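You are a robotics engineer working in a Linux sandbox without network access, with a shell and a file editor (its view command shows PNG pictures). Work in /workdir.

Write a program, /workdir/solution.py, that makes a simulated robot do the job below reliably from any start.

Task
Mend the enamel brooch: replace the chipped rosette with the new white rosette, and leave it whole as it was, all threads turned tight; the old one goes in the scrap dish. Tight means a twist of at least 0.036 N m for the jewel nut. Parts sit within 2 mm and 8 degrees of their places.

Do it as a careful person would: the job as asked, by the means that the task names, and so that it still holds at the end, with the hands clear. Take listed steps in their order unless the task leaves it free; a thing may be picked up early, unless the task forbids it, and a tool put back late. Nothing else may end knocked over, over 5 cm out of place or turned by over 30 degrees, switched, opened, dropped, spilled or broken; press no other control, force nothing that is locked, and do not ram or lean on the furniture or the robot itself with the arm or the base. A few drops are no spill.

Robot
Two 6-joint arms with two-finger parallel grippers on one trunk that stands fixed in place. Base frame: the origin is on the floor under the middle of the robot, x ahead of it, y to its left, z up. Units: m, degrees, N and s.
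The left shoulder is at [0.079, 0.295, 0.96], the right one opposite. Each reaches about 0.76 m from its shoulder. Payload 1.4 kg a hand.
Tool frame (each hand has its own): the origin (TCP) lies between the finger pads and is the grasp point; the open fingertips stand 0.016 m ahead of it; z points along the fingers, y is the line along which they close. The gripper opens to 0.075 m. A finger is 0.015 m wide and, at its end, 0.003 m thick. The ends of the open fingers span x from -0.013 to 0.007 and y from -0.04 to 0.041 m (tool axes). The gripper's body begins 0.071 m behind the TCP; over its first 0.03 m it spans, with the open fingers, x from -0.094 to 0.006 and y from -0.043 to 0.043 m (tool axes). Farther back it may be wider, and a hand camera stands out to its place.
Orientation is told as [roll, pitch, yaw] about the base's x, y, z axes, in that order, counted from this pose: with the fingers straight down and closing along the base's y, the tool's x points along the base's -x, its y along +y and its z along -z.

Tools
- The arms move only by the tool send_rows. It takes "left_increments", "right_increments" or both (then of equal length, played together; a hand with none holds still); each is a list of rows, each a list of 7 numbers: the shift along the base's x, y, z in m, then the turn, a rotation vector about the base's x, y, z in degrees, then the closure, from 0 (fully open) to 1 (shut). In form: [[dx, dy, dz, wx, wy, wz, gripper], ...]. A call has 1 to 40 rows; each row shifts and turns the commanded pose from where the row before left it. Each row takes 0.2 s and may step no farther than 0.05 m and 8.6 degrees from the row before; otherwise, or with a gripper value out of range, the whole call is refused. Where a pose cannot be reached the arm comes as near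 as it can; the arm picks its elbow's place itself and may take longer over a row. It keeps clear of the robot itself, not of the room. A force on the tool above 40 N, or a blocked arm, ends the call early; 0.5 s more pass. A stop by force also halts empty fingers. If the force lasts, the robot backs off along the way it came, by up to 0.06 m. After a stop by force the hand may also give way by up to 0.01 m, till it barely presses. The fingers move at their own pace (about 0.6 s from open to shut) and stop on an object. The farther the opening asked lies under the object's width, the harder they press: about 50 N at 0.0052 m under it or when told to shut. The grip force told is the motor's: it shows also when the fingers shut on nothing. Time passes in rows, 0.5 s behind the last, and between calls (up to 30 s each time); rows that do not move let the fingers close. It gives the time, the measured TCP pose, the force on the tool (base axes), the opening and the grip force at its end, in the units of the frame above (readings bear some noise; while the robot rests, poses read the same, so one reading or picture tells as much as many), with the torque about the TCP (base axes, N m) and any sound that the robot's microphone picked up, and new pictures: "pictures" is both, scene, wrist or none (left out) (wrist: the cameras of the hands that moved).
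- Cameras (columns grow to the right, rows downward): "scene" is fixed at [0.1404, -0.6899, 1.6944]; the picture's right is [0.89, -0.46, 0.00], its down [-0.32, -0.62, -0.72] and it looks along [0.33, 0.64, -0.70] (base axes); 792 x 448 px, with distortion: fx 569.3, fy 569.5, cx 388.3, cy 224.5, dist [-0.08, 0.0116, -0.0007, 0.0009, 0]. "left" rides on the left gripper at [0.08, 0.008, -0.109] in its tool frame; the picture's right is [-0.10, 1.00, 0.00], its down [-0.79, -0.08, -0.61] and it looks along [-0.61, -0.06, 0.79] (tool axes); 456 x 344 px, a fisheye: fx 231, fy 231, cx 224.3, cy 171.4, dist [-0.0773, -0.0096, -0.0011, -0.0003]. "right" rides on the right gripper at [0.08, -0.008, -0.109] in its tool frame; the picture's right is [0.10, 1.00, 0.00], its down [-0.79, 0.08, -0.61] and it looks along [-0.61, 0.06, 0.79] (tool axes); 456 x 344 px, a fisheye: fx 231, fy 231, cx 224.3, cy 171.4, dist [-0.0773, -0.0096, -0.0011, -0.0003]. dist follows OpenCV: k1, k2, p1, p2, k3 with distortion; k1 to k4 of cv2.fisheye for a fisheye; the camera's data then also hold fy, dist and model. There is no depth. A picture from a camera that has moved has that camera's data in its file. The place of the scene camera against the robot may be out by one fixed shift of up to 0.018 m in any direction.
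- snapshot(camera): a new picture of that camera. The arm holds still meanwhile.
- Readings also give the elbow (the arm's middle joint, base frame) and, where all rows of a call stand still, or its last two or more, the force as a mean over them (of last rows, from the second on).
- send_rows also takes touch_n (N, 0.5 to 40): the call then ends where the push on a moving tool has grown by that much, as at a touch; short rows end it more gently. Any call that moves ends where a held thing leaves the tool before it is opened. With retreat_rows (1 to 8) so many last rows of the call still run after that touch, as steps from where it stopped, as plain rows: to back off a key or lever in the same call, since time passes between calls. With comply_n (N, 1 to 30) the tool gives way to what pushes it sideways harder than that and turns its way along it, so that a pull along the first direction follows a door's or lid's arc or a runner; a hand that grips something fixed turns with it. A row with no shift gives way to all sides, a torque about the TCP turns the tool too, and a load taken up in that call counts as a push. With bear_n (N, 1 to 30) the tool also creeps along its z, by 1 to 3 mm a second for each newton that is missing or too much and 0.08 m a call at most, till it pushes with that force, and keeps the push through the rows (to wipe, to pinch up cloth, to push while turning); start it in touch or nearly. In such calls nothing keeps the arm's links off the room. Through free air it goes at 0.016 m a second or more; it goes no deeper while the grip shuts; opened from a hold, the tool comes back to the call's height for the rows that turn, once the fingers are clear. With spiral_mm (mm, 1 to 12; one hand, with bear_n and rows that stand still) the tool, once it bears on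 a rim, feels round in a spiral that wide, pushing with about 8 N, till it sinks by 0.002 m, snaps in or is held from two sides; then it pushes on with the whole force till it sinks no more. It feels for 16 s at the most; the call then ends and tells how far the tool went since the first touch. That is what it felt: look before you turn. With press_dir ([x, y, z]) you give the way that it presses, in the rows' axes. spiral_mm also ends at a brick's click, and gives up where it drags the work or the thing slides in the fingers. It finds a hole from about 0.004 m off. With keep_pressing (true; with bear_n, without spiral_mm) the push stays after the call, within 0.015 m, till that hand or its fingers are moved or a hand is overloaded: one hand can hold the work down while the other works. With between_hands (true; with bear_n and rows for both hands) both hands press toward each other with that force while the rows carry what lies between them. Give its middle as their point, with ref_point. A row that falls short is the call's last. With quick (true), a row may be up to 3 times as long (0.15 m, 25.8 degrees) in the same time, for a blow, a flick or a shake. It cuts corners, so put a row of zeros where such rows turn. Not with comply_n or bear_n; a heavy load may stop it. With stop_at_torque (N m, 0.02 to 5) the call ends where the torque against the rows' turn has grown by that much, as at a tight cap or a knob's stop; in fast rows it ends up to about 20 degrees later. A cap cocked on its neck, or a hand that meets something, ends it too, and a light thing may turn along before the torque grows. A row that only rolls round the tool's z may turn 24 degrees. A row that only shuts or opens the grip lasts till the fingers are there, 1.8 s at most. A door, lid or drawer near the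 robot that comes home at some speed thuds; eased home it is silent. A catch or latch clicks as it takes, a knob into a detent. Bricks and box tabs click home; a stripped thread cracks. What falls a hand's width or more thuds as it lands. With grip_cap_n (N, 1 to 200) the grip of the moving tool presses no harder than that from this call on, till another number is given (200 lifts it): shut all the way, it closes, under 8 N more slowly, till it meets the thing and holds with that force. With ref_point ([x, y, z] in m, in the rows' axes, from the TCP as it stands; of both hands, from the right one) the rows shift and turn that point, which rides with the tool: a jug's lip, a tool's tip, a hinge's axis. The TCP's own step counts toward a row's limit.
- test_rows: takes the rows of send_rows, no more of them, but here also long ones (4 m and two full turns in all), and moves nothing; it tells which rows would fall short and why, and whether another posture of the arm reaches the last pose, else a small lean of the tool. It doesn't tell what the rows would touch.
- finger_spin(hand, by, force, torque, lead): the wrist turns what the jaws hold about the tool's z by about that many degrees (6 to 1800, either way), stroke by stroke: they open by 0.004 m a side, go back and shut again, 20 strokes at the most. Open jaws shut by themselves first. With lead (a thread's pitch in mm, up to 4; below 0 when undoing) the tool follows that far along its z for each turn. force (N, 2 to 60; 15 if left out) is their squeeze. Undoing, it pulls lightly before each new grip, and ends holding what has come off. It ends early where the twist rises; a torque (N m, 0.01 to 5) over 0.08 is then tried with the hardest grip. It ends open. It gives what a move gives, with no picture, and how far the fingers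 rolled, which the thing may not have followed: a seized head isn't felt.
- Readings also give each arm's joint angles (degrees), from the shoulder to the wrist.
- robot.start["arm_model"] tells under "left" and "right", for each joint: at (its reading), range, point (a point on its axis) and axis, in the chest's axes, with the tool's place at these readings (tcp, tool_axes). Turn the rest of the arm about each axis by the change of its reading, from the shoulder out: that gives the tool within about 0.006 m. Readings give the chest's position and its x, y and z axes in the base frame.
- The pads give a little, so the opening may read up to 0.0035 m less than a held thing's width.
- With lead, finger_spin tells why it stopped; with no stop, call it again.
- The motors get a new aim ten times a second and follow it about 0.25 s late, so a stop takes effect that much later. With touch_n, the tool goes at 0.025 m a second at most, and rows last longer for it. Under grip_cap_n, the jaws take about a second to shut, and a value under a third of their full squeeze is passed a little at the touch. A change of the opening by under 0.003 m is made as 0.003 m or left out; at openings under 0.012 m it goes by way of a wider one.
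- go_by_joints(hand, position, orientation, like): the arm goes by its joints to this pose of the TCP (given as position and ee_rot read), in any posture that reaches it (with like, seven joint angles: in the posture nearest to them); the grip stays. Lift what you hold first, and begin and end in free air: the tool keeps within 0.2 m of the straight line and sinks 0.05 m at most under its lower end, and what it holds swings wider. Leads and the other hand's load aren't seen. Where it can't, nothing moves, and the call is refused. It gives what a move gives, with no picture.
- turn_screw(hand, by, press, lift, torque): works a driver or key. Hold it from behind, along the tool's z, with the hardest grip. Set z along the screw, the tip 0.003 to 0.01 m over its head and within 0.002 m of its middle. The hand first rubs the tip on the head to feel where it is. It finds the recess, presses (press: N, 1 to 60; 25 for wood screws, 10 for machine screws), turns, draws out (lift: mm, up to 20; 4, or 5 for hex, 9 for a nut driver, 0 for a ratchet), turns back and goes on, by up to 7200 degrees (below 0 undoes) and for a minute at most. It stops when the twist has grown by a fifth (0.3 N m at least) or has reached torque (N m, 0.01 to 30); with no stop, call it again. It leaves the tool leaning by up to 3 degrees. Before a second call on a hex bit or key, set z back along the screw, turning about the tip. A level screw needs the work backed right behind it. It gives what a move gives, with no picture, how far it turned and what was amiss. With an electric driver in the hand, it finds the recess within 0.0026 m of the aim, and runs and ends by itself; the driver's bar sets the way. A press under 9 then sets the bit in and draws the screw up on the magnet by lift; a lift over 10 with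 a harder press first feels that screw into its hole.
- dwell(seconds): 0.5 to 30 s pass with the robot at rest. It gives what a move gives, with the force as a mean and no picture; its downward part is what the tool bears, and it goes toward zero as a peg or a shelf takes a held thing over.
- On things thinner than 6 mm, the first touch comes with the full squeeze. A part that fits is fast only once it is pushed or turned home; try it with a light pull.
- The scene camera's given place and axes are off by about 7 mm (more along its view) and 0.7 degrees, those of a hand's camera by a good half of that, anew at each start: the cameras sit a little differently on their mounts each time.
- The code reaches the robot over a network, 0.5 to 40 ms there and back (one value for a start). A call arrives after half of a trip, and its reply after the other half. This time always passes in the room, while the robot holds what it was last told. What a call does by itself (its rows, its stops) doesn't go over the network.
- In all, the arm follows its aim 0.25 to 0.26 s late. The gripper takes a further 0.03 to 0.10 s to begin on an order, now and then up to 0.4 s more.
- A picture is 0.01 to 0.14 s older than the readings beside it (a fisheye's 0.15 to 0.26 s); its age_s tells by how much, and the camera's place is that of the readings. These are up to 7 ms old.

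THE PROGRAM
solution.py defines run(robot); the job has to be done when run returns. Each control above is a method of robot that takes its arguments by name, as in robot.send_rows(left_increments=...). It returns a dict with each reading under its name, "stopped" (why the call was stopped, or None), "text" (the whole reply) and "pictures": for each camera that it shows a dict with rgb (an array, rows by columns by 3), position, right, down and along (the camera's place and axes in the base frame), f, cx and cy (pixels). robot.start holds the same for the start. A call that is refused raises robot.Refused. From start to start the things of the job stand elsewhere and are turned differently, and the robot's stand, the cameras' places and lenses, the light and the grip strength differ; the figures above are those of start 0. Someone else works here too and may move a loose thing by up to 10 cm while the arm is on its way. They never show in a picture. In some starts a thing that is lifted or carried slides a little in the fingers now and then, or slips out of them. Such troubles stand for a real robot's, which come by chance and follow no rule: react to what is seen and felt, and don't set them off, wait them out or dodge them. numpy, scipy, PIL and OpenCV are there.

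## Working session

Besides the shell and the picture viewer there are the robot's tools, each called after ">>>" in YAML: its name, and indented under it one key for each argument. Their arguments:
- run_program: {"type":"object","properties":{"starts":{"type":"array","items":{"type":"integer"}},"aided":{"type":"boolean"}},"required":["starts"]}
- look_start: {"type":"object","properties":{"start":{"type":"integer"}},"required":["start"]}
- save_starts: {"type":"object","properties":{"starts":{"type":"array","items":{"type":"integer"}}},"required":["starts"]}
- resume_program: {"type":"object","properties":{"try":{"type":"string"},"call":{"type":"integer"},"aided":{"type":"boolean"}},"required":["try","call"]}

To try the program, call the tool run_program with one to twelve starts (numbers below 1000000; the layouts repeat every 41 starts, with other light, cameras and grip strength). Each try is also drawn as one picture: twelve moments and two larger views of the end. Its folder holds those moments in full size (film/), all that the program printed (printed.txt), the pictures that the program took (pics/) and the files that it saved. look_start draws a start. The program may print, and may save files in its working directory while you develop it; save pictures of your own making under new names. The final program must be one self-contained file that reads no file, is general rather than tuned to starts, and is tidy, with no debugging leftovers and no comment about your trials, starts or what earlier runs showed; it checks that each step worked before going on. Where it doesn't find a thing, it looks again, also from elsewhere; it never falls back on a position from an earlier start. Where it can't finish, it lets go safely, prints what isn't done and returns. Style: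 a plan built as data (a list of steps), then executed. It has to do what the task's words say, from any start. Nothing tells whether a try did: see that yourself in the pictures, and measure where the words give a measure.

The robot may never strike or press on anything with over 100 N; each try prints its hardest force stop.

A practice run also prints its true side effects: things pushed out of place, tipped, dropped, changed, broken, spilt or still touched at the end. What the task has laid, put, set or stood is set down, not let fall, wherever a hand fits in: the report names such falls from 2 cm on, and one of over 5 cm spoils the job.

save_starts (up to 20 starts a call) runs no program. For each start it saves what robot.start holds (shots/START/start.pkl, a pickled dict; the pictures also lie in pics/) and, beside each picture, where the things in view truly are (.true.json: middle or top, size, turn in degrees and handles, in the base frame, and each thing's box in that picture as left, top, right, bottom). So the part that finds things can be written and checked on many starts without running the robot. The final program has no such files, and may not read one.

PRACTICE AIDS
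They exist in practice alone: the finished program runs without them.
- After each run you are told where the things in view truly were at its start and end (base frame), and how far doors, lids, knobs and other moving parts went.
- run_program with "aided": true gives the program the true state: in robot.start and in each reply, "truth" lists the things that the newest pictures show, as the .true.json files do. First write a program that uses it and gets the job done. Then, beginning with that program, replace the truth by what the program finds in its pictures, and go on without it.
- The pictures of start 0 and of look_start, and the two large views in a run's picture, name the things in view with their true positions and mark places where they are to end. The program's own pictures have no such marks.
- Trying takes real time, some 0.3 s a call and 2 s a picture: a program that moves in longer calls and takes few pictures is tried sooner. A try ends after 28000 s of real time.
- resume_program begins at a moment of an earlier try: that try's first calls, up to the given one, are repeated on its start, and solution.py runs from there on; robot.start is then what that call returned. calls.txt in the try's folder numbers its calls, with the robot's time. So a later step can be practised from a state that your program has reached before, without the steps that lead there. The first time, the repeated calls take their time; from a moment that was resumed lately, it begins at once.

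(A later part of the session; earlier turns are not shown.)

```bash
cd /workdir && cat src/e_parts.py && sed -n 1,330p src/f_job.py
```

```text
# ---------------------------------------------------------------- what the things look like

GREY, WOOD = (.33, .33, .33), (.41, .34, .25)       # shares of red, green and blue
CELL = .002
GRID = np.stack(np.meshgrid(np.arange(-.2, .14, CELL), np.arange(-.35, .35, CELL), indexing="ij"), -1)


def top_view(picture, image, z, covered):
    """An image as seen from above on the plane at height z, and which of its cells truly show."""
    pixels = picture.project(picture.camera, np.dstack([GRID, np.full(GRID.shape[:2], z)]))
    return picture.sample(image, pixels, cv2.INTER_LINEAR), picture.shows(pixels, covered).astype(np.float32)


def mean_over(region, top, seen):
    """The mean of what shows in this region round each cell, and the share of the region that shows."""
    region = region.astype(np.float32) / region.sum()
    total, share = (cv2.filter2D(a, -1, region, borderType=cv2.BORDER_CONSTANT) for a in (top * seen, seen))
    return total / np.maximum(share, .05), share


def patch(half):
    return np.stack(np.meshgrid(*[np.arange(-int(half / CELL), int(half / CELL) + 1) * CELL] * 2, indexing="ij"), -1)


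class Shape:
    """A thing with an outline. Its frame has the origin under its middle."""

    radius = height = face = 0.         # `face` is the height of its coloured surface
    period = 360.                       # the turn after which it looks the same
    mix = (1, 0, -1)                    # a colour mix that rises across its outline
    tint, least_tint = mix, 0           # a colour mix in which it stands out from other things
    colour = GREY

    def edges(self, eye):
        """Points of the outline, the direction in which the colour mix rises, and the edge's direction."""
        raise NotImplementedError

    def corners(self):
        rim = 1.05 * self.radius * ring(np.arange(10) * np.pi / 5)
        return np.vstack([rim, rim + self.height * UP])

    def fit(self, picture, guess, sigma, covered, reach=4):
        """Refines a pose on the outline. Gives the pose and the share of the edge points that agree."""
        image, T, swell = picture.rgb @ np.array(self.mix, np.float32), guess, 0.
        prior = np.diag(1 / np.r_[sigma[:3], np.radians(sigma[3:]), .4] ** 2) * .5 ** 2
        for reach, scale in ((reach, reach / 2), (3, 1), (2, .6), (2, .4), (1.5, .3)):
            camera = inv(T) @ picture.camera
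            points, rising, along = self.edges(camera[:3, 3])
            uv, n = picture.edge_normals(camera, points, rising, along)
            seen = picture.shows(uv, covered)
            if seen.sum() < 8:
                return guess, 0.
            r, rise = peaks(*picture.slopes(image, uv[seen] + swell * n[seen], n[seen], reach))
            good = rise > 10
            A = np.c_[-picture.jacobian(camera, points[seen], n[seen]), np.ones(len(r))]
            weights = good * rise ** 2 / (rise ** 2 + 20 ** 2)
            x, _ = robust_step(A, r, weights, scale, prior, np.r_[untwist(inv(guess) @ T), swell])
            T, swell = T @ twist(x[:6]), swell + x[6]
        agree = good & (np.abs(r - A @ x) < .8) & (abs(swell) < 1.2)
        picture.dbg = (uv[seen], n[seen], r, agree, swell)
        return T, agree.sum() / max(seen.sum(), .4 * len(seen))

    def fit_any_turn(self, picture, guess, sigma, covered):
        turns = np.array([0, .25, -.25, .5]) * self.period if self.period < 360 else [0]
        fits = [self.fit(picture, guess @ turn("z", angle), sigma, covered, 5) for angle in turns]
        return max(fits, key=lambda found: found[1])

    def has_colour(self, picture, T):
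        """Whether what shows inside the outline is more like this thing than like wood or the mat."""
        points = self.edges(apply(inv(T), picture.camera[:3, 3]))[0]
        points[:, :2] *= 1 - .0025 / self.radius
        pixels = picture.project(picture.camera, apply(T, points))
        rgb = picture.sample(picture.rgb, pixels[None])[0][picture.shows(pixels)].sum(0)
        own, wood, grey = np.linalg.norm(rgb / (rgb.sum() + 1) - np.array([self.colour, WOOD, GREY]), axis=1)
        return own < wood and own < grey + .04

    def likely_places(self, picture, covered, count=5):
        """Rays from the camera toward the spots that have most nearly this thing's colour and size."""
        top, seen = top_view(picture, picture.rgb @ np.array(self.tint, np.float32), self.face + .004, covered)
        r = np.linalg.norm(patch(self.radius + .012), axis=-1)
        inside, share = mean_over(r < .9 * self.radius, top, seen)
        score = (inside - mean_over((r > self.radius + .002) & (r < self.radius + .011), top, seen)[0]) * (share > .6)
        for _ in range(count):
            best = np.unravel_index(np.argmax(score), score.shape)
            if score[best] > self.least_tint:
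                yield np.r_[GRID[best], self.face + .004] - picture.camera[:3, 3]
            score[np.linalg.norm(GRID - GRID[best], axis=-1) < self.radius + .004] = 0


class Rosette(Shape):
    height, face, least_tint = .0056, .0037, 15

    def __init__(self, radius, petals, mix, tint, colour):
        self.radius, self.petals, self.period = radius, petals, 360 / petals
        self.mix, self.tint, self.colour = mix, tint, colour
        self.middle = radius / (1 + np.sin(np.pi / petals))     # of the round end of a petal

    def edges(self, eye):
        petal, angle = np.meshgrid(np.arange(self.petals) * 2 * np.pi / self.petals, np.linspace(-1.35, 1.35, 9))
        u = ring((petal + angle).ravel())
        points = self.middle * ring(petal.ravel()) + (self.radius - self.middle - .0006) * u + self.face * UP
        return points, -u, np.cross(UP, u)


class Nut(Shape):
    """The nut, told by its red jewel."""

    radius, height, face = .007, .0125, .009
    mix, tint, least_tint, colour = (1, -1.8, .6), (1, -1.3, 0), 35, (.58, .21, .21)
    circles = np.array([[.0059, .0077], [.0034, .0125]])        # radius and height

    def edges(self, eye):
        u = ring(np.arange(28) * np.pi / 14)
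        rings = self.circles[:, :1, None] * u + self.circles[:, 1:, None] * UP
        shadow = eye + (rings - eye) * eye[2] / (eye[2] - rings[..., 2:])
        return rings[np.argmax((shadow * u).sum(-1), 0), np.arange(len(u))], -u, np.cross(UP, u)


class Back(Shape):
    """The brooch's back, told by its two leaves. Its origin is where the first rosette lies."""

    mix = (-.6, 1, -.4)
    leaf = np.array([[-.0155, .005], [-.0252, .0063], [-.0343, .0147], [-.0393, .0276], [-.0257, .0267],
                     [-.0142, .0208], [-.0105, .0125]])

    def edges(self, eye):
        t = np.linspace(.15, .85, 5)[:, None, None]
        a, b = self.leaf[:-1], self.leaf[1:]
        points = np.c_[(a + t * (b - a)).reshape(-1, 2), np.full(5 * len(a), -.001)]
        along = np.c_[np.tile(unit(b - a), (5, 1)), np.zeros(5 * len(a))]
        return [np.vstack([v, v * [1, -1, 1]]) for v in (points, np.cross(along, UP), along)]

    def corners(self):
        half = np.c_[np.vstack([self.leaf, [[.006, .016], [.016, .006]]]), np.zeros(len(self.leaf) + 2)]
        return np.vstack([half, half * [1, -1, 1]])


class Dish(Shape):
    half, height, floor = np.array([.05, .055]), .018, .004

    def corners(self):
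        return np.array([[x * self.half[0], y * self.half[1], z]
                         for x in (-1, 1) for y in (-1, 1) for z in (0, self.height)])

    def find(self, picture, covered):
        """The likeliest pose of the shiny dish, whose rim is busy and whose floor is plain, and its score."""
        grey = np.log(cv2.GaussianBlur(picture.rgb[..., 1], (0, 0), .6) + 20)
        top, seen = top_view(picture, grey, .009, grow(picture.warmth() > .2, 2) & ~covered)
        seen, bare = (cv2.erode(a, np.ones((3, 3))) for a in (seen, top_view(picture, grey, .009, covered)[1]))
        slope = [cv2.Sobel(top, cv2.CV_32F, *d) / 8 * bare for d in ((0, 1), (1, 0))]
        busy = np.minimum(np.hypot(*slope), .08)
        best = (0, None)
        for yaw in range(-90, 90, 6):
            axes = turn("z", yaw)[:2, :2]
            u = patch(.08) @ axes
            floor, share = mean_over((np.abs(u) < self.half - .018).all(-1), busy, seen)
            score = (share > .4) * 1.
            for k in (0, 1):
                across = np.minimum(np.abs(slope[0] * axes[0, k] + slope[1] * axes[1, k]), .08).astype(np.float32)
                for s in (1, -1):
                    side = (np.abs(s * u[..., k] - self.half[k] + .003) < .0045) & (np.abs(u[..., 1 - k]) < .043)
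                    rim, share = mean_over(side, across, seen)
                    score *= np.where(share > .3, np.maximum(rim - floor, 0), .006) ** .25
            cell = np.unravel_index(np.argmax(score), score.shape)
            best = max(best, (score[cell], shift(*GRID[cell]) @ turn("z", yaw)), key=lambda b: b[0])
        return best[1], best[0]


WHITE = Rosette(.029, 8, (0, .2, .8), (0, .2, .8), GREY)
PINK = Rosette(.0219, 6, (.5, -1, .5), (.3, -1, .7), (.49, .21, .3))
YELLOW = Rosette(.0148, 6, (0, 1, -1), (-.3, 1, -.9), (.49, .4, .11))
NUT, BACK, DISH = Nut(), Back(), Dish()
# ---------------------------------------------------------------- the hand among the things

SEAT = .027                 # height of the brooch's disc, on which the stack lies
TOP = .049                  # height of the post's end
LEAD_IN = .0016             # how far the nut goes on before its thread takes
THREAD = 2160.              # the nut's turn from there until it is tight
PITCH = .0006
SAFE = .072                 # fingertips at this height clear everything on the board
SQUEEZE = 15.               # newtons; at this grip the nut slips in the fingers at twice the twist asked for
HARD_SQUEEZE = 40.          # for undoing the tight nut
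TWIST = .05                 # N m at which the nut counts as tight
PLAY = .0017                # how far the brooch may stand from the middle of its holder
AWRY = 3.5                  # how far a rosette may be turned from its place
FINGER_HALF_WIDTH = .0055
SEEK = [(0, 0), (0, 0), (.0011, 0), (-.0011, 0), (0, .0011), (0, -.0011)]      # aims for a hole over the post
LEANS = (0, 6, 10, 14, 18)
STROKES = ((10, 90), (13, 80), (16, 70), (19, 65), (22, 60), (26, 60), (26, 45))    # lean and half the turn
CAMERA_BODY = np.array([[x, y, z] for x in (.06, .1) for y in (-.03, 0, .03) for z in (-.1, -.125)])
HOLDER = [((0, 0), .034), ((-.029, .019), .013), ((-.029, -.019), .013)]    # discs that cover block and leaves

LYING = np.array([.002, .002, .0002, .5, .5, 6])        # how far a pose may be from where it was last seen
IN_HAND = np.array([.002, .002, .0003, 1, 1, 8])
ANYWHERE = np.array([.004, .004, .0003, 1, 1, 12])


class Thing:
    def __init__(self, name, shape, level=None):
        self.name, self.shape = name, shape
        self.level = level              # its place in the brooch's stack
        self.pose = None                # on the board, as last seen
        self.on_post = False
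        self.angle = None               # of its petals on the finished brooch

    @property
    def place(self):
        return self.pose[:3, 3]

    @property
    def seat(self):
        return SEAT + self.level * WHITE.height

    def stand(self, T, z):
        """Notes it as standing level at height z, where T has it."""
        self.pose = shift(*T[:2, 3], z) @ turn("z", yaw_of(T))

    def alike(self, T, spin=0.):
        """Of the poses that look like T, the one nearest to its last pose turned by `spin`."""
        change = yaw_of(T) - spin - (0 if self.pose is None else yaw_of(self.pose))
        return T @ turn("z", wrap(change, self.shape.period) - change)


def hand_points(opening):
    """Points all over both fingers and round the camera, in the tool's frame."""
    t = np.linspace(0, 1, 6)[:, None, None, None]
    points = np.vstack([(b[None, :, None] * t + b[None, None, :] * (1 - t)).reshape(-1, 3) for b in FINGER_BODIES])
    points = np.unique(points, axis=0) + [0, opening / 2, 0]
    return np.vstack([points, points * [1, -1, 1], CAMERA_BODY])


class Mender:
    def __init__(self, robot):
        self.robot, self.arm, self.picture = robot, None, None
        self.things = {thing.name: thing for thing in (
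            Thing("back", BACK), Thing("chipped rosette", WHITE, 0), Thing("new rosette", WHITE, 0),
            Thing("pink rosette", PINK, 1), Thing("yellow rosette", YELLOW, 2), Thing("jewel nut", NUT, 3),
            Thing("dish", DISH))}
        self.back, self.nut, self.dish = (self.things[name] for name in ("back", "jewel nut", "dish"))
        self.held = self.grasp = self.in_hand = None    # the thing, its pose in the tool when taken, and now
        self.unseen = 0                                 # pictures in a row that did not show it
        self.screwed = THREAD                           # how far the nut is turned on
        self.sink = 0.                                  # how much lower the fingertips are than they seem

    # -- seeing

    def cover(self, over=-1., but=()):
        """Pixels of the last picture that are covered by things higher than `over`."""
        mask = np.zeros(self.picture.hidden.shape, bool)
        for thing in self.things.values():
            T = self.arm.tool @ self.in_hand if thing is self.held else thing.pose
            if T is not None and thing not in but and T[2, 3] > over:
                mask |= self.picture.outline(self.arm.tool @ self.arm.mount, apply(T, thing.shape.corners()))
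        return grow(mask, 1)

    def look(self):
        """Takes a picture and updates the hand's pose, the brooch and what is held."""
        picture = self.picture = self.arm.snapshot()
        picture.covered = self.cover()
        found = self.arm.register(picture)
        if not found:
            self.arm.jostled()
            found = self.arm.register(picture)
        log_look(self, found)
        if not found:
            raise Setback("the board is not where it was")
        picture.balance(MAT_POINTS)
        if self.held:
            self.see_held()
        if self.back.pose is not None:
            self.see_back()

    def see_back(self):
        """Updates the brooch's place, and tells whether it shows seated in its holder."""
        T = self.see(self.back, self.back.pose)
        if T is None or np.abs(T[:2, 3]).max() > PLAY:
            return False
        self.back.stand(T, SEAT)
        for thing in self.stack():
            thing.pose[:2, 3] = self.back.place[:2]
        return True

    def stack(self):
        return [thing for thing in self.things.values() if thing.on_post]

    def see(self, thing, guess, sigma=LYING):
        """Where a thing shows close to a guess, or None."""
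        covered = self.cover(guess[2, 3] + (-.001 if thing is self.back else .001), [thing])
        T, share = thing.shape.fit(self.picture, guess, sigma, covered)
        log_fit(self, thing, T, share)
        return T if share > .6 else None

    def follow_up(self, thing):
        """Updates a standing thing's pose, and tells whether it still shows there."""
        T = self.see(thing, thing.pose)
        if T is not None:
            thing.stand(T, thing.place[2])
        return T is not None

    def see_held(self):
        tool = self.arm.tool
        T = self.see(self.held, tool @ self.grasp, IN_HAND)
        self.unseen = self.unseen + 1 if T is None else 0
        if T is not None:
            change = untwist(inv(tool @ self.in_hand) @ T)
            self.in_hand = self.in_hand @ twist(change * (1 if np.linalg.norm(change[:3]) > .0006 else .5))
        self.held.pose = tool @ self.in_hand

    def has_slid(self):
        slide = inv(self.grasp) @ self.in_hand
        return self.unseen > 1 or np.linalg.norm(slide[:3, 3]) > .0018 or tilt_of(slide) > 4

    def search(self, thing):
        """Looks for a part anywhere in the last picture, the post included."""
        picture, shape, eye = self.picture, thing.shape, self.picture.camera[:3, 3]
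        covered, best, thing.on_post = self.cover(but=[thing, self.dish]), (None, .7), False
        for ray in shape.likely_places(picture, covered):
            for z in {self.support(eye + ray), 0}:
                guess = shift(*(eye + ray * (z + shape.face - eye[2]) / ray[2])[:2], z)
                found = shape.fit_any_turn(picture, guess, ANYWHERE, covered)
                if abs(self.support(found[0][:3, 3]) - z) < .001 and shape.has_colour(picture, found[0]):
                    best = max(best, found, key=lambda f: f[1])
        if best[0] is None and thing.level == len(self.stack()):
            z = self.nut_height() if thing is self.nut else thing.seat
            T, share = shape.fit_any_turn(picture, shift(*self.back.place[:2], z), LYING, self.cover(z, [thing]))
            thing.on_post = share > .7 and self.is_centred(T) and shape.has_colour(picture, T)
            best = (T, share) if thing.on_post else best
        if best[0] is None:
            return False
        thing.stand(thing.alike(best[0]), best[0][2, 3])
        log_fit(self, thing, thing.pose, best[1])
        return True

    def is_centred(self, T, within=.002):
        return np.linalg.norm((T[:3, 3] - self.back.place)[:2]) < within

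    def measure_stack(self, drag=0.):
        """Looks at the brooch from above and notes how its parts lie, expecting them turned by about `drag`."""
        self.travel(self.over_brooch(SAFE))
        self.look()
        if not self.see_back():
            raise Setback("the brooch is not to be seen in its holder")
        for thing in self.stack():
            covered = self.cover(thing.seat + .001)
            thing.stand(thing.pose, thing.place[2] if thing is self.nut else thing.seat)
            T, share = thing.shape.fit_any_turn(self.picture, thing.pose, LYING * [.5, .5, 1, 1, 1, 2], covered)
            log_fit(self, thing, T, share)
            if share < .5:
                raise Setback(f"the {thing.name} is not to be seen on the brooch")
            thing.stand(thing.alike(T, drag), thing.place[2])

    def awry(self, thing):
        """The turn that would bring a rosette back to the way it lay on the brooch."""
        return wrap(thing.angle + yaw_of(self.back.pose) - yaw_of(thing.pose))

    def support(self, point):
        """The height of what a small thing at this place lies on."""
        if np.linalg.norm(PEGS - point[:2], axis=1).min() < PEG_RADIUS:
            return PEG_HEIGHT
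        if self.dish.pose is not None and (np.abs(apply(inv(self.dish.pose), point)[:2]) < DISH.half).all():
            return DISH.floor
        return 0. if (np.abs(point[:2]) < BOARD).all() else -.009

    def lookouts(self, near=(0, 0)):
        """Poses from which the board is seen well, the one nearest to a place first."""
        spots = [(min(near[0], 0) - .03, .7 * near[1], .11), (-.05, 0, .16), (-.05, -.1, .13), (-.05, .1, .13),
                 (.03, .06, .12), (.03, -.06, .12), (-.12, 0, .13)]
        for spot in map(np.array, spots):
            for lean in (0, 10, 20, 30):
                target = grip_pose(spot, self.arm.heading(spot) / 2, lean)
                if self.arm.ease([target]) > 15:
                    yield target
                    break

    def views(self, thing):
        """Offers the last picture, then new ones from one lookout after another."""
        yield
        for target in self.lookouts((0, 0) if thing.pose is None else thing.place[:2]):
            self.travel(target)
            self.look()
            yield

    def find_board(self):
        """Finds the board anew from above."""
        for target in self.lookouts():
            self.travel(target)
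            picture = self.picture = self.arm.snapshot()
            if self.arm.relocate(picture):
                picture.balance(MAT_POINTS)
                return
        raise Trouble("the brooch board is not to be seen")

    def find(self, thing):
        """Makes sure where a part is, looking from several places. A new place has to show in two pictures."""
        for _ in self.views(thing):
            if self.still_stands(thing):
                return
            if self.search(thing):
                self.travel(next(self.lookouts(thing.place[:2]), self.arm.tool))
                self.look()
                if self.still_stands(thing):
                    return
        raise Trouble(f"the {thing.name} is not to be seen")

    def still_stands(self, thing):
        if thing.pose is None:
            return False
        return (thing.on_post or abs(thing.place[2] - self.support(thing.place)) < .001) and self.follow_up(thing)

    def find_dish(self):
        """Makes sure where the dish is; a faint match will do if it bears out the known place."""
        best = (None, .025)
        for _ in self.views(self.dish):
            T, score = DISH.find(self.picture, self.cover(but=[self.dish]))
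            log_fit(self, self.dish, T, score)
            if .02 < score < .045 and self.dish.pose is not None and np.linalg.norm(T[:3, 3] - self.dish.place) < .012:
                return
            best = max(best, (T, score), key=lambda f: f[1])
            if score >= .045:
                break
        if best[0] is None:
            raise Trouble("the scrap dish is not to be seen")
        self.dish.pose = best[0]

    # -- choosing grips and places

    def grip_at(self, T, yaw, lean):
        """The tool's pose for gripping a thing at T, with the fingers' lowest corner level with its foot."""
        corner = .0002 if T[2, 3] < DISH.floor + .001 else -.0003
        return grip_pose(T[:3, 3] + UP * (corner + self.sink + FINGER_HALF_WIDTH * np.sin(np.radians(lean))), yaw, lean)

    def over_brooch(self, height):
        """The tool's pose with the fingertips at this height over the post, as upright as is easy."""
        targets = [grip_pose(height * UP, 0, lean) for lean in LEANS]
        return next((target for target in targets if self.arm.ease([target]) > 22), targets[-1])

    def span(self, thing):
        """The opening with which the fingers go round a thing."""
        return np.clip(2 * thing.shape.radius + .016, .036, OPENING)

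    def obstacles(self, but):
        """Middle, radius and height of cylinders that cover all on the board except the dish and one thing."""
        found = [(peg, PEG_RADIUS, PEG_HEIGHT) for peg in PEGS]
        found += [(middle, radius, SEAT) for middle, radius in HOLDER] + [((0, 0), .003, TOP)]
        return found + [(t.place[:2], t.shape.radius + .002, t.place[2] + t.shape.height) for t in self.things.values()
                        if t.pose is not None and t not in (but, self.back, self.dish, self.held)]

    def room(self, tool, opening, but):
        """How far the hand at this pose keeps from the other things on the board."""
        points = apply(tool, hand_points(opening))
        gaps = [np.maximum(np.linalg.norm(points[:, :2] - middle, axis=1) - radius, points[:, 2] - top)
                for middle, radius, top in self.obstacles(but)]
        in_dish = apply(inv(self.dish.pose), points)
        to_rim = np.abs((np.abs(in_dish[:, :2]) - DISH.half + .003).max(1)) - .003
        gaps.append(np.maximum(to_rim, in_dish[:, 2] - DISH.height))
        return min(np.min(gaps), apply(tool, CAMERA_BODY)[:, 2].min())

    def gap_round(self, T, thing):
        """How far a thing at T keeps from all others and from the mat's border."""
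        gaps = [np.linalg.norm(T[:2, 3] - middle) - radius for middle, radius, _ in self.obstacles(thing)]
        gaps.append((np.abs(apply(inv(self.dish.pose), T[:3, 3])[:2]) - DISH.half).max())
        gaps.append((MAT - np.abs(T[:2, 3])).min() + .008)
        return min(gaps) - thing.shape.radius

    def choose_grip(self, thing, goal, leans):
        """Hand yaw and lean for taking a thing between two petals each side, and for bringing it to a goal."""
        shape, choices = thing.shape, []
        step, first = (15, 0) if shape is NUT else (shape.period, yaw_of(thing.pose) + shape.period / 2 - 90)
        for yaw in wrap(first + np.arange(0, 360, step)):
            for lean in leans:
                tool = self.grip_at(thing.pose, yaw, lean)
                tools = [tool] + ([] if goal is None else [goal @ inv(thing.pose) @ tool])
                ease = self.arm.ease(tools + [shift(z=.04) @ t for t in tools])
                if ease > 3:
                    room = 1 if thing.on_post else self.room(tool, self.span(thing), thing)
                    awry = sum(abs(wrap(hand_yaw(t) - self.arm.heading(t[:3, 3]) / 2)) for t in tools) / len(tools)
                    cost = lean + lean ** 2 / 30 + awry / 6 + max(EASY - ease, 0) ** 2 / 25
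                    choices.append((cost + max(.005 - room, 0) * 6000, yaw, lean))
        if not choices:
            raise Trouble(f"the {thing.name} is out of the arm's reach")
        return min(choices)[1:]

    def free_spot(self, thing, tool_for):
        """A pose on the mat for a thing, with room for the fingers and within easy reach of tool_for(pose)."""
        for spin in (0, 45, -45, 90, -90):
            choices = []
            for x, y in product(np.arange(-.075, .07, .015), np.arange(-.21, .211, .015)):
                spot = shift(x, y, 0) @ turn("z", yaw_of(thing.pose) + spin)
                room = self.gap_round(spot, thing)
                room = min(room, self.room(tool_for(spot), self.span(thing), thing)) if room > .004 else 0
                if room > .004:
                    choices.append((np.hypot(x, y) + 6 * max(.018 - room, 0), spot))
            best = (np.inf, None)
            for cost, spot in sorted(choices, key=lambda c: c[0]):
                if cost < best[0]:
                    ease = self.arm.ease([tool_for(spot), shift(z=SAFE) @ tool_for(spot)])
                    best = min(best, (cost + .004 * max(EASY - ease, 0) if ease > 12 else np.inf, spot), key=lambda b: b[0])
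            if best[1] is not None:
                return best[1]
        raise Trouble(f"there is no free spot for the {thing.name}")

    def dish_spot(self):
```

```bash
cd /workdir && sed -n 330,700p src/f_job.py
```

```text
    def dish_spot(self):
        """The pose for the held rosette in the dish, tilted no more than the arm's reach demands."""
        thing, choices = self.held, []
        ahead = self.arm.heading(self.dish.place)
        for tilt in range(0, 31, 5):
            for yaw in range(-180, 180, 15):
                lift = DISH.floor + (thing.shape.radius + .003) * np.sin(np.radians(tilt))
                spot = shift(*self.dish.place[:2], lift) @ turn("z", ahead) @ turn("y", -tilt) @ turn("z", yaw)
                tool = self.carrying(spot)
                ease = self.arm.ease([tool, shift(z=SAFE) @ tool])
                if ease > 3:
                    room = self.room(tool, self.arm.opening + .008, thing)
                    awry = abs(wrap(hand_yaw(tool) - ahead / 2))
                    choices.append((tilt + awry / 10 + max(20 - ease, 0) + max(.008 - room, 0) * 3000, spot))
        if not choices:
            raise Trouble("the dish is out of the arm's reach")
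        return min(choices, key=lambda c: c[0])[1]

    # -- moving

    def check_grip(self):
        if self.held and self.arm.opening < 1.5 * self.held.shape.radius:
            name, self.held = self.held.name, None
            raise Setback(f"the {name} slipped out of the fingers")

    def rise(self):
        """Lifts the hand clear, drawing it in a little where the arm would have to stretch too far."""
        arm = self.arm
        if arm.tip[2] < SAFE - .006:
            inward, up = -ring(np.radians(arm.heading(arm.tip))), (SAFE - arm.tip[2]) * UP
            targets = [shift(*up + way * inward) @ arm.tool for way in np.arange(0, .03, .003)]
            arm.go(next((target for target in targets if arm.ease([target]) > 5), targets[0]), .008)
        self.check_grip()

    def withdraw(self):
        """Takes the lifted hand to the highest lookout."""
        self.arm.go(max(self.lookouts(), key=lambda target: target[2, 3], default=self.arm.tool))

    def travel(self, target):
        """Goes to a pose, over the top of everything unless it is straight above or below."""
        arm, there = self.arm, apply(target, TIP)
        if np.linalg.norm((there - arm.tip)[:2]) > .008 or abs(wrap(hand_yaw(target) - hand_yaw(arm.tool))) > 10:
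            self.rise()
            if there[2] < SAFE - .006:
                arm.go(shift(z=SAFE - there[2]) @ target)
                self.check_grip()
                self.look()
        arm.go(target, .02 if there[2] > SAFE - .006 else .008)
        self.check_grip()

    def align(self, goal, across, height, watch=None, rounds=7):
        """Looks and nudges in turn until the tool is at goal(), which follows what the pictures show."""
        point = self.in_hand[:3, 3] if self.held else TIP
        for _ in range(rounds):
            self.look()
            if watch and not self.follow_up(watch) and not watch.on_post:
                raise Setback(f"the {watch.name} is not where it was")
            log_align(self, goal(), point)
            if self.arm.is_near(goal(), across, height, point=point):
                return
            self.arm.creep(goal(), .7 * across, .7 * height, point=point, tries=4)
            self.check_grip()
        if not self.arm.is_near(goal(), 2 * across, 2 * height, 3, point):
            raise Setback("the hand does not get to its place")

    def close_on(self, thing, grip, across, height, squeeze=SQUEEZE):
        """Brings the open fingers to the pose grip() and shuts them; once more if the arm sags or starts up."""
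        arm, opening = self.arm, self.arm.opening
        for _ in range(4):
            self.align(grip, across, height, None if thing.on_post and thing is self.nut else thing)
            arm.shut(squeeze)
            arm.jostled()
            gripped = 1.65 * thing.shape.radius < arm.opening < 2 * thing.shape.radius + .002
            if gripped and abs(arm.miss(grip())[2]) < height + .0012:
                return
            log("regrip", arm.opening * 1e3, arm.miss(grip())[2] * 1e3)
            arm.set_opening(opening)
        raise Setback(f"the fingers missed the {thing.name}")

    def hold(self, thing):
        """Notes how the thing, which still stands on its support, sits between the shut fingers."""
        self.look()
        T = self.see(thing, thing.pose, LYING * [1, 1, 1, 1, 1, 2])
        if T is not None:
            thing.stand(T, thing.place[2])
        self.held, self.unseen, thing.on_post = thing, 0, False
        self.grasp = self.in_hand = inv(self.arm.tool) @ thing.pose

    def grip(self, thing, goal=None, leans=LEANS):
        """Takes hold of a thing that has been found."""
        arm = self.arm
        yaw, lean = self.choose_grip(thing, goal, leans)
        log("take", thing.name, yaw, lean)
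        turned = yaw_of(thing.pose)

        def grip():
            return self.grip_at(thing.pose, yaw + (yaw_of(thing.pose) - turned) * (thing is not self.nut), lean)

        hover = shift(z=thing.shape.height + .008)
        self.rise()
        arm.set_opening(self.span(thing))
        self.travel(shift(z=.004) @ hover @ grip())
        self.align(lambda: hover @ grip(), .002, .003, thing)
        arm.creep(shift(z=.002) @ grip(), .001, .001)
        self.close_on(thing, grip, .0009, .0007)
        self.hold(thing)

    def take(self, thing, goal=None, leans=LEANS):
        """Grips a thing and lifts it clear."""
        threaded = thing.on_post
        self.grip(thing, goal, leans)
        if threaded:
            self.slide_to(TOP + .004)
        self.rise()

    def carrying(self, T):
        """The tool's pose at which the held thing is at T."""
        return T @ inv(self.in_hand)

    def along_post(self, z, yaw=None, aside=(0, 0)):
        """The tool's pose at which the held thing is level on the post's axis, at this height."""
        yaw = yaw_of(self.arm.tool @ self.in_hand) if yaw is None else yaw
        return self.carrying(shift(*(self.back.place[:2] + aside), z) @ turn("z", yaw))

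    def push(self, target, across=.0007, tries=3):
        """Nudges the held thing toward a tool pose, as far as it goes, and looks."""
        self.arm.creep(target, across, .0006, point=self.in_hand[:3, 3], free=False, stride=.003, tries=tries)
        self.check_grip()
        self.arm.jostled()
        self.look()

    def slide_to(self, z):
        """Slides the held thing along the post in short stretches, keeping it centred."""
        for patience in np.linspace(.0007, .002, 8):
            now = self.held.place[2]
            if abs(z - now) < patience or now > z > TOP:
                break
            self.push(self.along_post(now + np.clip(z - now, -.008, .008)))
            log("slide", self.held.place * 1e3)

    def release(self):
        thing, self.held = self.held, None
        self.arm.set_opening(np.clip(self.arm.opening + .012, .036, OPENING))
        self.arm.jostled()
        return thing

    def set_down(self, T):
        """Lowers the held thing to the pose T until it stands, and lets go."""
        self.travel(shift(z=.016) @ self.carrying(T))
        self.align(lambda: shift(z=.006) @ self.carrying(T), .002, .002)
        self.push(shift(z=-.0005) @ self.carrying(T), .002)
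        thing = self.release()
        thing.stand(thing.pose, self.support(thing.place))
        self.rise()
        self.look()

    def offer(self, yaw, aside, above, depth):
        """Centres the held thing's hole a little above the post's end, and pushes it down by up to `depth`."""
        self.align(lambda: self.along_post(TOP + above, yaw, aside), .0005, .001)
        log("over post", aside)
        if self.has_slid():
            raise Setback(f"the {self.held.name} has slid in the fingers")
        self.push(self.along_post(TOP - depth, yaw, aside), .0006, 2)
        log("pushed", self.held.place * 1e3)

    def meet_post(self, yaw):
        """Gets the held rosette onto the end of the post."""
        self.travel(self.along_post(TOP + .02, yaw))
        for aside in SEEK:
            self.offer(yaw, aside, .002, .004)
            if self.is_centred(self.held.pose) and self.held.place[2] < TOP - .0018:
                return
            self.arm.creep(self.along_post(TOP + .002, yaw), .001, .001, point=self.in_hand[:3, 3], free=False)
        raise Setback(f"the {self.held.name} does not go on the post")

    def turn_rosette(self, thing, lead):
        """Turns a rosette on the post to `lead` degrees short of its place; those above it go along."""
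        angle = self.awry(thing) + lead
        self.grip(thing, turn("z", angle) @ thing.pose)
        thing.on_post = True
        for _ in range(int(abs(angle) / 2) + 5):
            left = self.awry(thing) + lead
            if abs(left) < 1:
                break
            self.push(self.along_post(thing.seat, yaw_of(thing.pose) + np.clip(left, -2.5, 2.5)), .0008)
        self.leave_on_post()
        for upper in self.stack()[thing.level + 1:]:
            upper.pose = upper.pose @ turn("z", angle)

    def recover(self):
        """After a setback: empties the hand, lifts it clear, and finds the board and the top of the stack again."""
        self.arm.send([self.arm.command] * 3)
        with suppress(Setback):
            self.check_grip()
        thing = self.held
        if thing:
            thing.pose = self.arm.tool @ self.in_hand
            if thing is self.nut and self.is_centred(thing.pose, .003) and thing.place[2] < TOP + .006:
                caught = not self.comes_off()
            else:
                caught = self.is_centred(thing.pose) and thing.place[2] < TOP - .001
            if caught:
                self.leave_on_post()
        else:
            self.arm.set_opening(min(self.arm.opening + .012 * (self.arm.closure == 1), OPENING))
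        self.rise()
        self.find_board()
        if self.held:
            self.set_down(self.free_spot(thing, self.carrying))
        elif self.stack():
            self.find(self.stack()[-1])

    def leave_on_post(self):
        thing = self.release()
        z = self.nut_height() if thing is self.nut else thing.seat
        thing.pose, thing.on_post = shift(*self.back.place[:2], z) @ turn("z", yaw_of(thing.pose)), True

    # -- the nut

    def nut_height(self):
        return TOP - LEAD_IN - PITCH * np.clip(self.screwed, 0, THREAD) / 360

    def stroke_range(self):
        """The lean and the two hand yaws between which the nut is turned."""
        middle, nut = self.arm.heading(self.back.place), shift(z=TOP)
        for ease, (lean, half) in product((EASY - 5, 25, 12), STROKES):
            if self.arm.ease([self.grip_at(nut, yaw, lean) for yaw in middle + np.linspace(-half, half, 5)]) > ease:
                return lean, middle - half, middle + half
        raise Trouble("the nut is out of the arm's reach")

    def grip_nut(self, yaw, lean, squeeze=SQUEEZE):
        """Swings the open fingers round the nut to this yaw and shuts them on it."""
        def grip():
            return shift(z=.0012) @ self.grip_at(self.nut.pose, yaw, lean)

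        arm = self.arm
        arm.set_opening(self.span(self.nut))
        if np.linalg.norm(arm.miss(grip())[:3]) < .006:
            arm.go(grip(), free=False)
        else:
            self.travel(shift(z=.02) @ grip())
            self.align(lambda: shift(z=.014) @ grip(), .002, .003)
        self.close_on(self.nut, grip, .0012, .001, squeeze)

    def turn_nut(self, angle, rise=0., **options):
        """Turns the gripped nut about the post. Tells whether a rising twist ended the turn."""
        arm, axis, before = self.arm, shift(*self.back.place), hand_yaw(self.arm.tool)
        target = shift(z=rise) @ axis @ turn("z", angle) @ inv(axis) @ arm.tool
        try:
            arm.go(target, free=False, point=apply(inv(arm.tool), self.nut.place), **options)
            resists = False
        except Stopped as stop:
            resists = "torque" in str(stop)
            if not resists:
                raise
        arm.jostled()
        gone = angle / 2 + wrap(hand_yaw(arm.tool) - before - angle / 2)
        self.screwed -= gone
        self.nut.pose[2, 3] = self.nut_height()
        log_turn(self, angle, gone)
        return resists

    def comes_off(self):
        """Pulls the held nut up a little and tells whether the brooch stayed behind; if not, sets it back."""
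        rosette, foot = self.things["pink rosette"], self.nut_height()
        spin, face = turn("z", yaw_of(rosette.pose)), rosette.shape.face * UP
        for lift, doubt in ((.0045, .0008), (.0065, 0)):
            self.push(self.along_post(foot + lift), .001)
            guesses = shift(z=rosette.seat) @ spin, shift(*self.nut.place + (rosette.seat - foot) * UP) @ spin
            covered = self.cover(rosette.seat + .001)
            fits = [rosette.shape.fit_any_turn(self.picture, guess, ANYWHERE, covered) for guess in guesses]
            (T, share), eye = max(fits, key=lambda found: found[1]), self.picture.camera[:3, 3]
            sight = unit(apply(T, face) - eye)
            staying, hanging = (np.linalg.norm(np.cross(sight, apply(guess, face) - eye)) for guess in guesses)
            log("pull", (self.nut.place[2] - foot) * 1e3, staying * 1e3, hanging * 1e3, share)
            if share < .5 or hanging < staying - doubt:
                break
        else:
            if self.nut.place[2] > TOP + .001:
                return True
        self.slide_to(foot)
        return False

    def unscrew(self):
        """Turns the nut until it comes away in the fingers."""
        lean, low, high = self.stroke_range()
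        stroke, middle = high - low, (high + low) / 2
        log("strokes", lean, low, high)
        while self.screwed > .6 * stroke:
            left = self.screwed - stroke / 2
            angle = left / np.ceil(left / stroke)
            self.grip_nut(middle - angle / 2, lean, HARD_SQUEEZE if self.screwed > THREAD - 90 else SQUEEZE)
            self.turn_nut(angle)
        for _ in range(12):
            inward = stroke / 3 * (self.screwed <= 0)       # a nut that was pressed back has to take anew
            self.grip_nut(low + inward, lean)
            self.hold(self.nut)
            if inward:
                self.turn_nut(-inward)
            self.turn_nut(stroke, .0005)
            if self.comes_off():
                self.screwed = 0.
                return self.rise()
            self.leave_on_post()
        raise Trouble("the nut does not come off")

    def start_nut(self):
        """Takes the nut, sets it on the post and turns it until its thread holds."""
        lean, low, high = self.stroke_range()
        self.take(self.nut, leans=[lean])
        start = np.clip(0, low + 110, high)
        for aside in SEEK:
            yaw = yaw_of(self.nut.pose) + wrap(start - hand_yaw(self.arm.tool))
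            self.travel(self.along_post(TOP + .02, yaw))
            self.screwed = 0.
            self.offer(yaw, aside, .0035, LEAD_IN + .001)
            self.turn_nut(low - start, -.001)
            if not self.comes_off():
                return self.leave_on_post()
        raise Setback("the nut's thread does not take")

    def run_down(self):
        """Turns the nut on until, gripped anew, it resists at once with the twist that counts as tight."""
        lean, low, high = self.stroke_range()
        resisted = False
        while self.screwed < 2 * THREAD:
            before = self.screwed
            feel = {"stop_at_torque": TWIST} if before > THREAD - 600 else {}
            self.grip_nut(high, lean, SQUEEZE * (1.7 if before > THREAD + 300 else 1))
            resists = self.turn_nut(low - high, -.0005, **feel)
            log("tight?", resists, self.screwed)
            if resisted and resists and self.screwed - before < 45:
                self.screwed = THREAD
                return self.arm.set_opening(self.span(self.nut))
            resisted = resists
        raise Trouble("the nut does not get tight")

    def loosen(self):
        lean, low, high = self.stroke_range()
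        self.grip_nut((low + high) / 2 - 40, lean, HARD_SQUEEZE)
        self.turn_nut(80)
        self.arm.set_opening(self.span(self.nut))

    # -- the steps

    def choose_arm(self):
        """Finds the board, in the first pictures or from further places, and parks the arm that is farther off."""
        left, right = arms = [Arm(self.robot, side) for side in ("left", "right")]
        for seer, other, y in ((right, left, None), (left, right, None), (right, left, -.05), (right, left, -.3),
                               (left, right, .05), (left, right, .3)):
            if y is None:
                picture = seer.finger_pictures[0]
                picture.hide_hand(seer.mount, 8)
            else:
                other.park()
                seer.hover(.36, y)
                picture = seer.snapshot()
            if seer.find_board(picture):
                board = inv(seer.base)
                arm, idle = sorted(arms, key=lambda a: np.linalg.norm(a.pivots[0] - board[:3, 3]))
                idle.park()
                arm.start_tracking(inv(board))
                self.arm = arm
                return
        raise Trouble("the brooch board is not to be seen")

    def survey(self):
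        """Measures the camera's place on the hand, the brooch as it is, and the loose things."""
        arm = self.arm
        self.withdraw()
        arm.calibrate()
```

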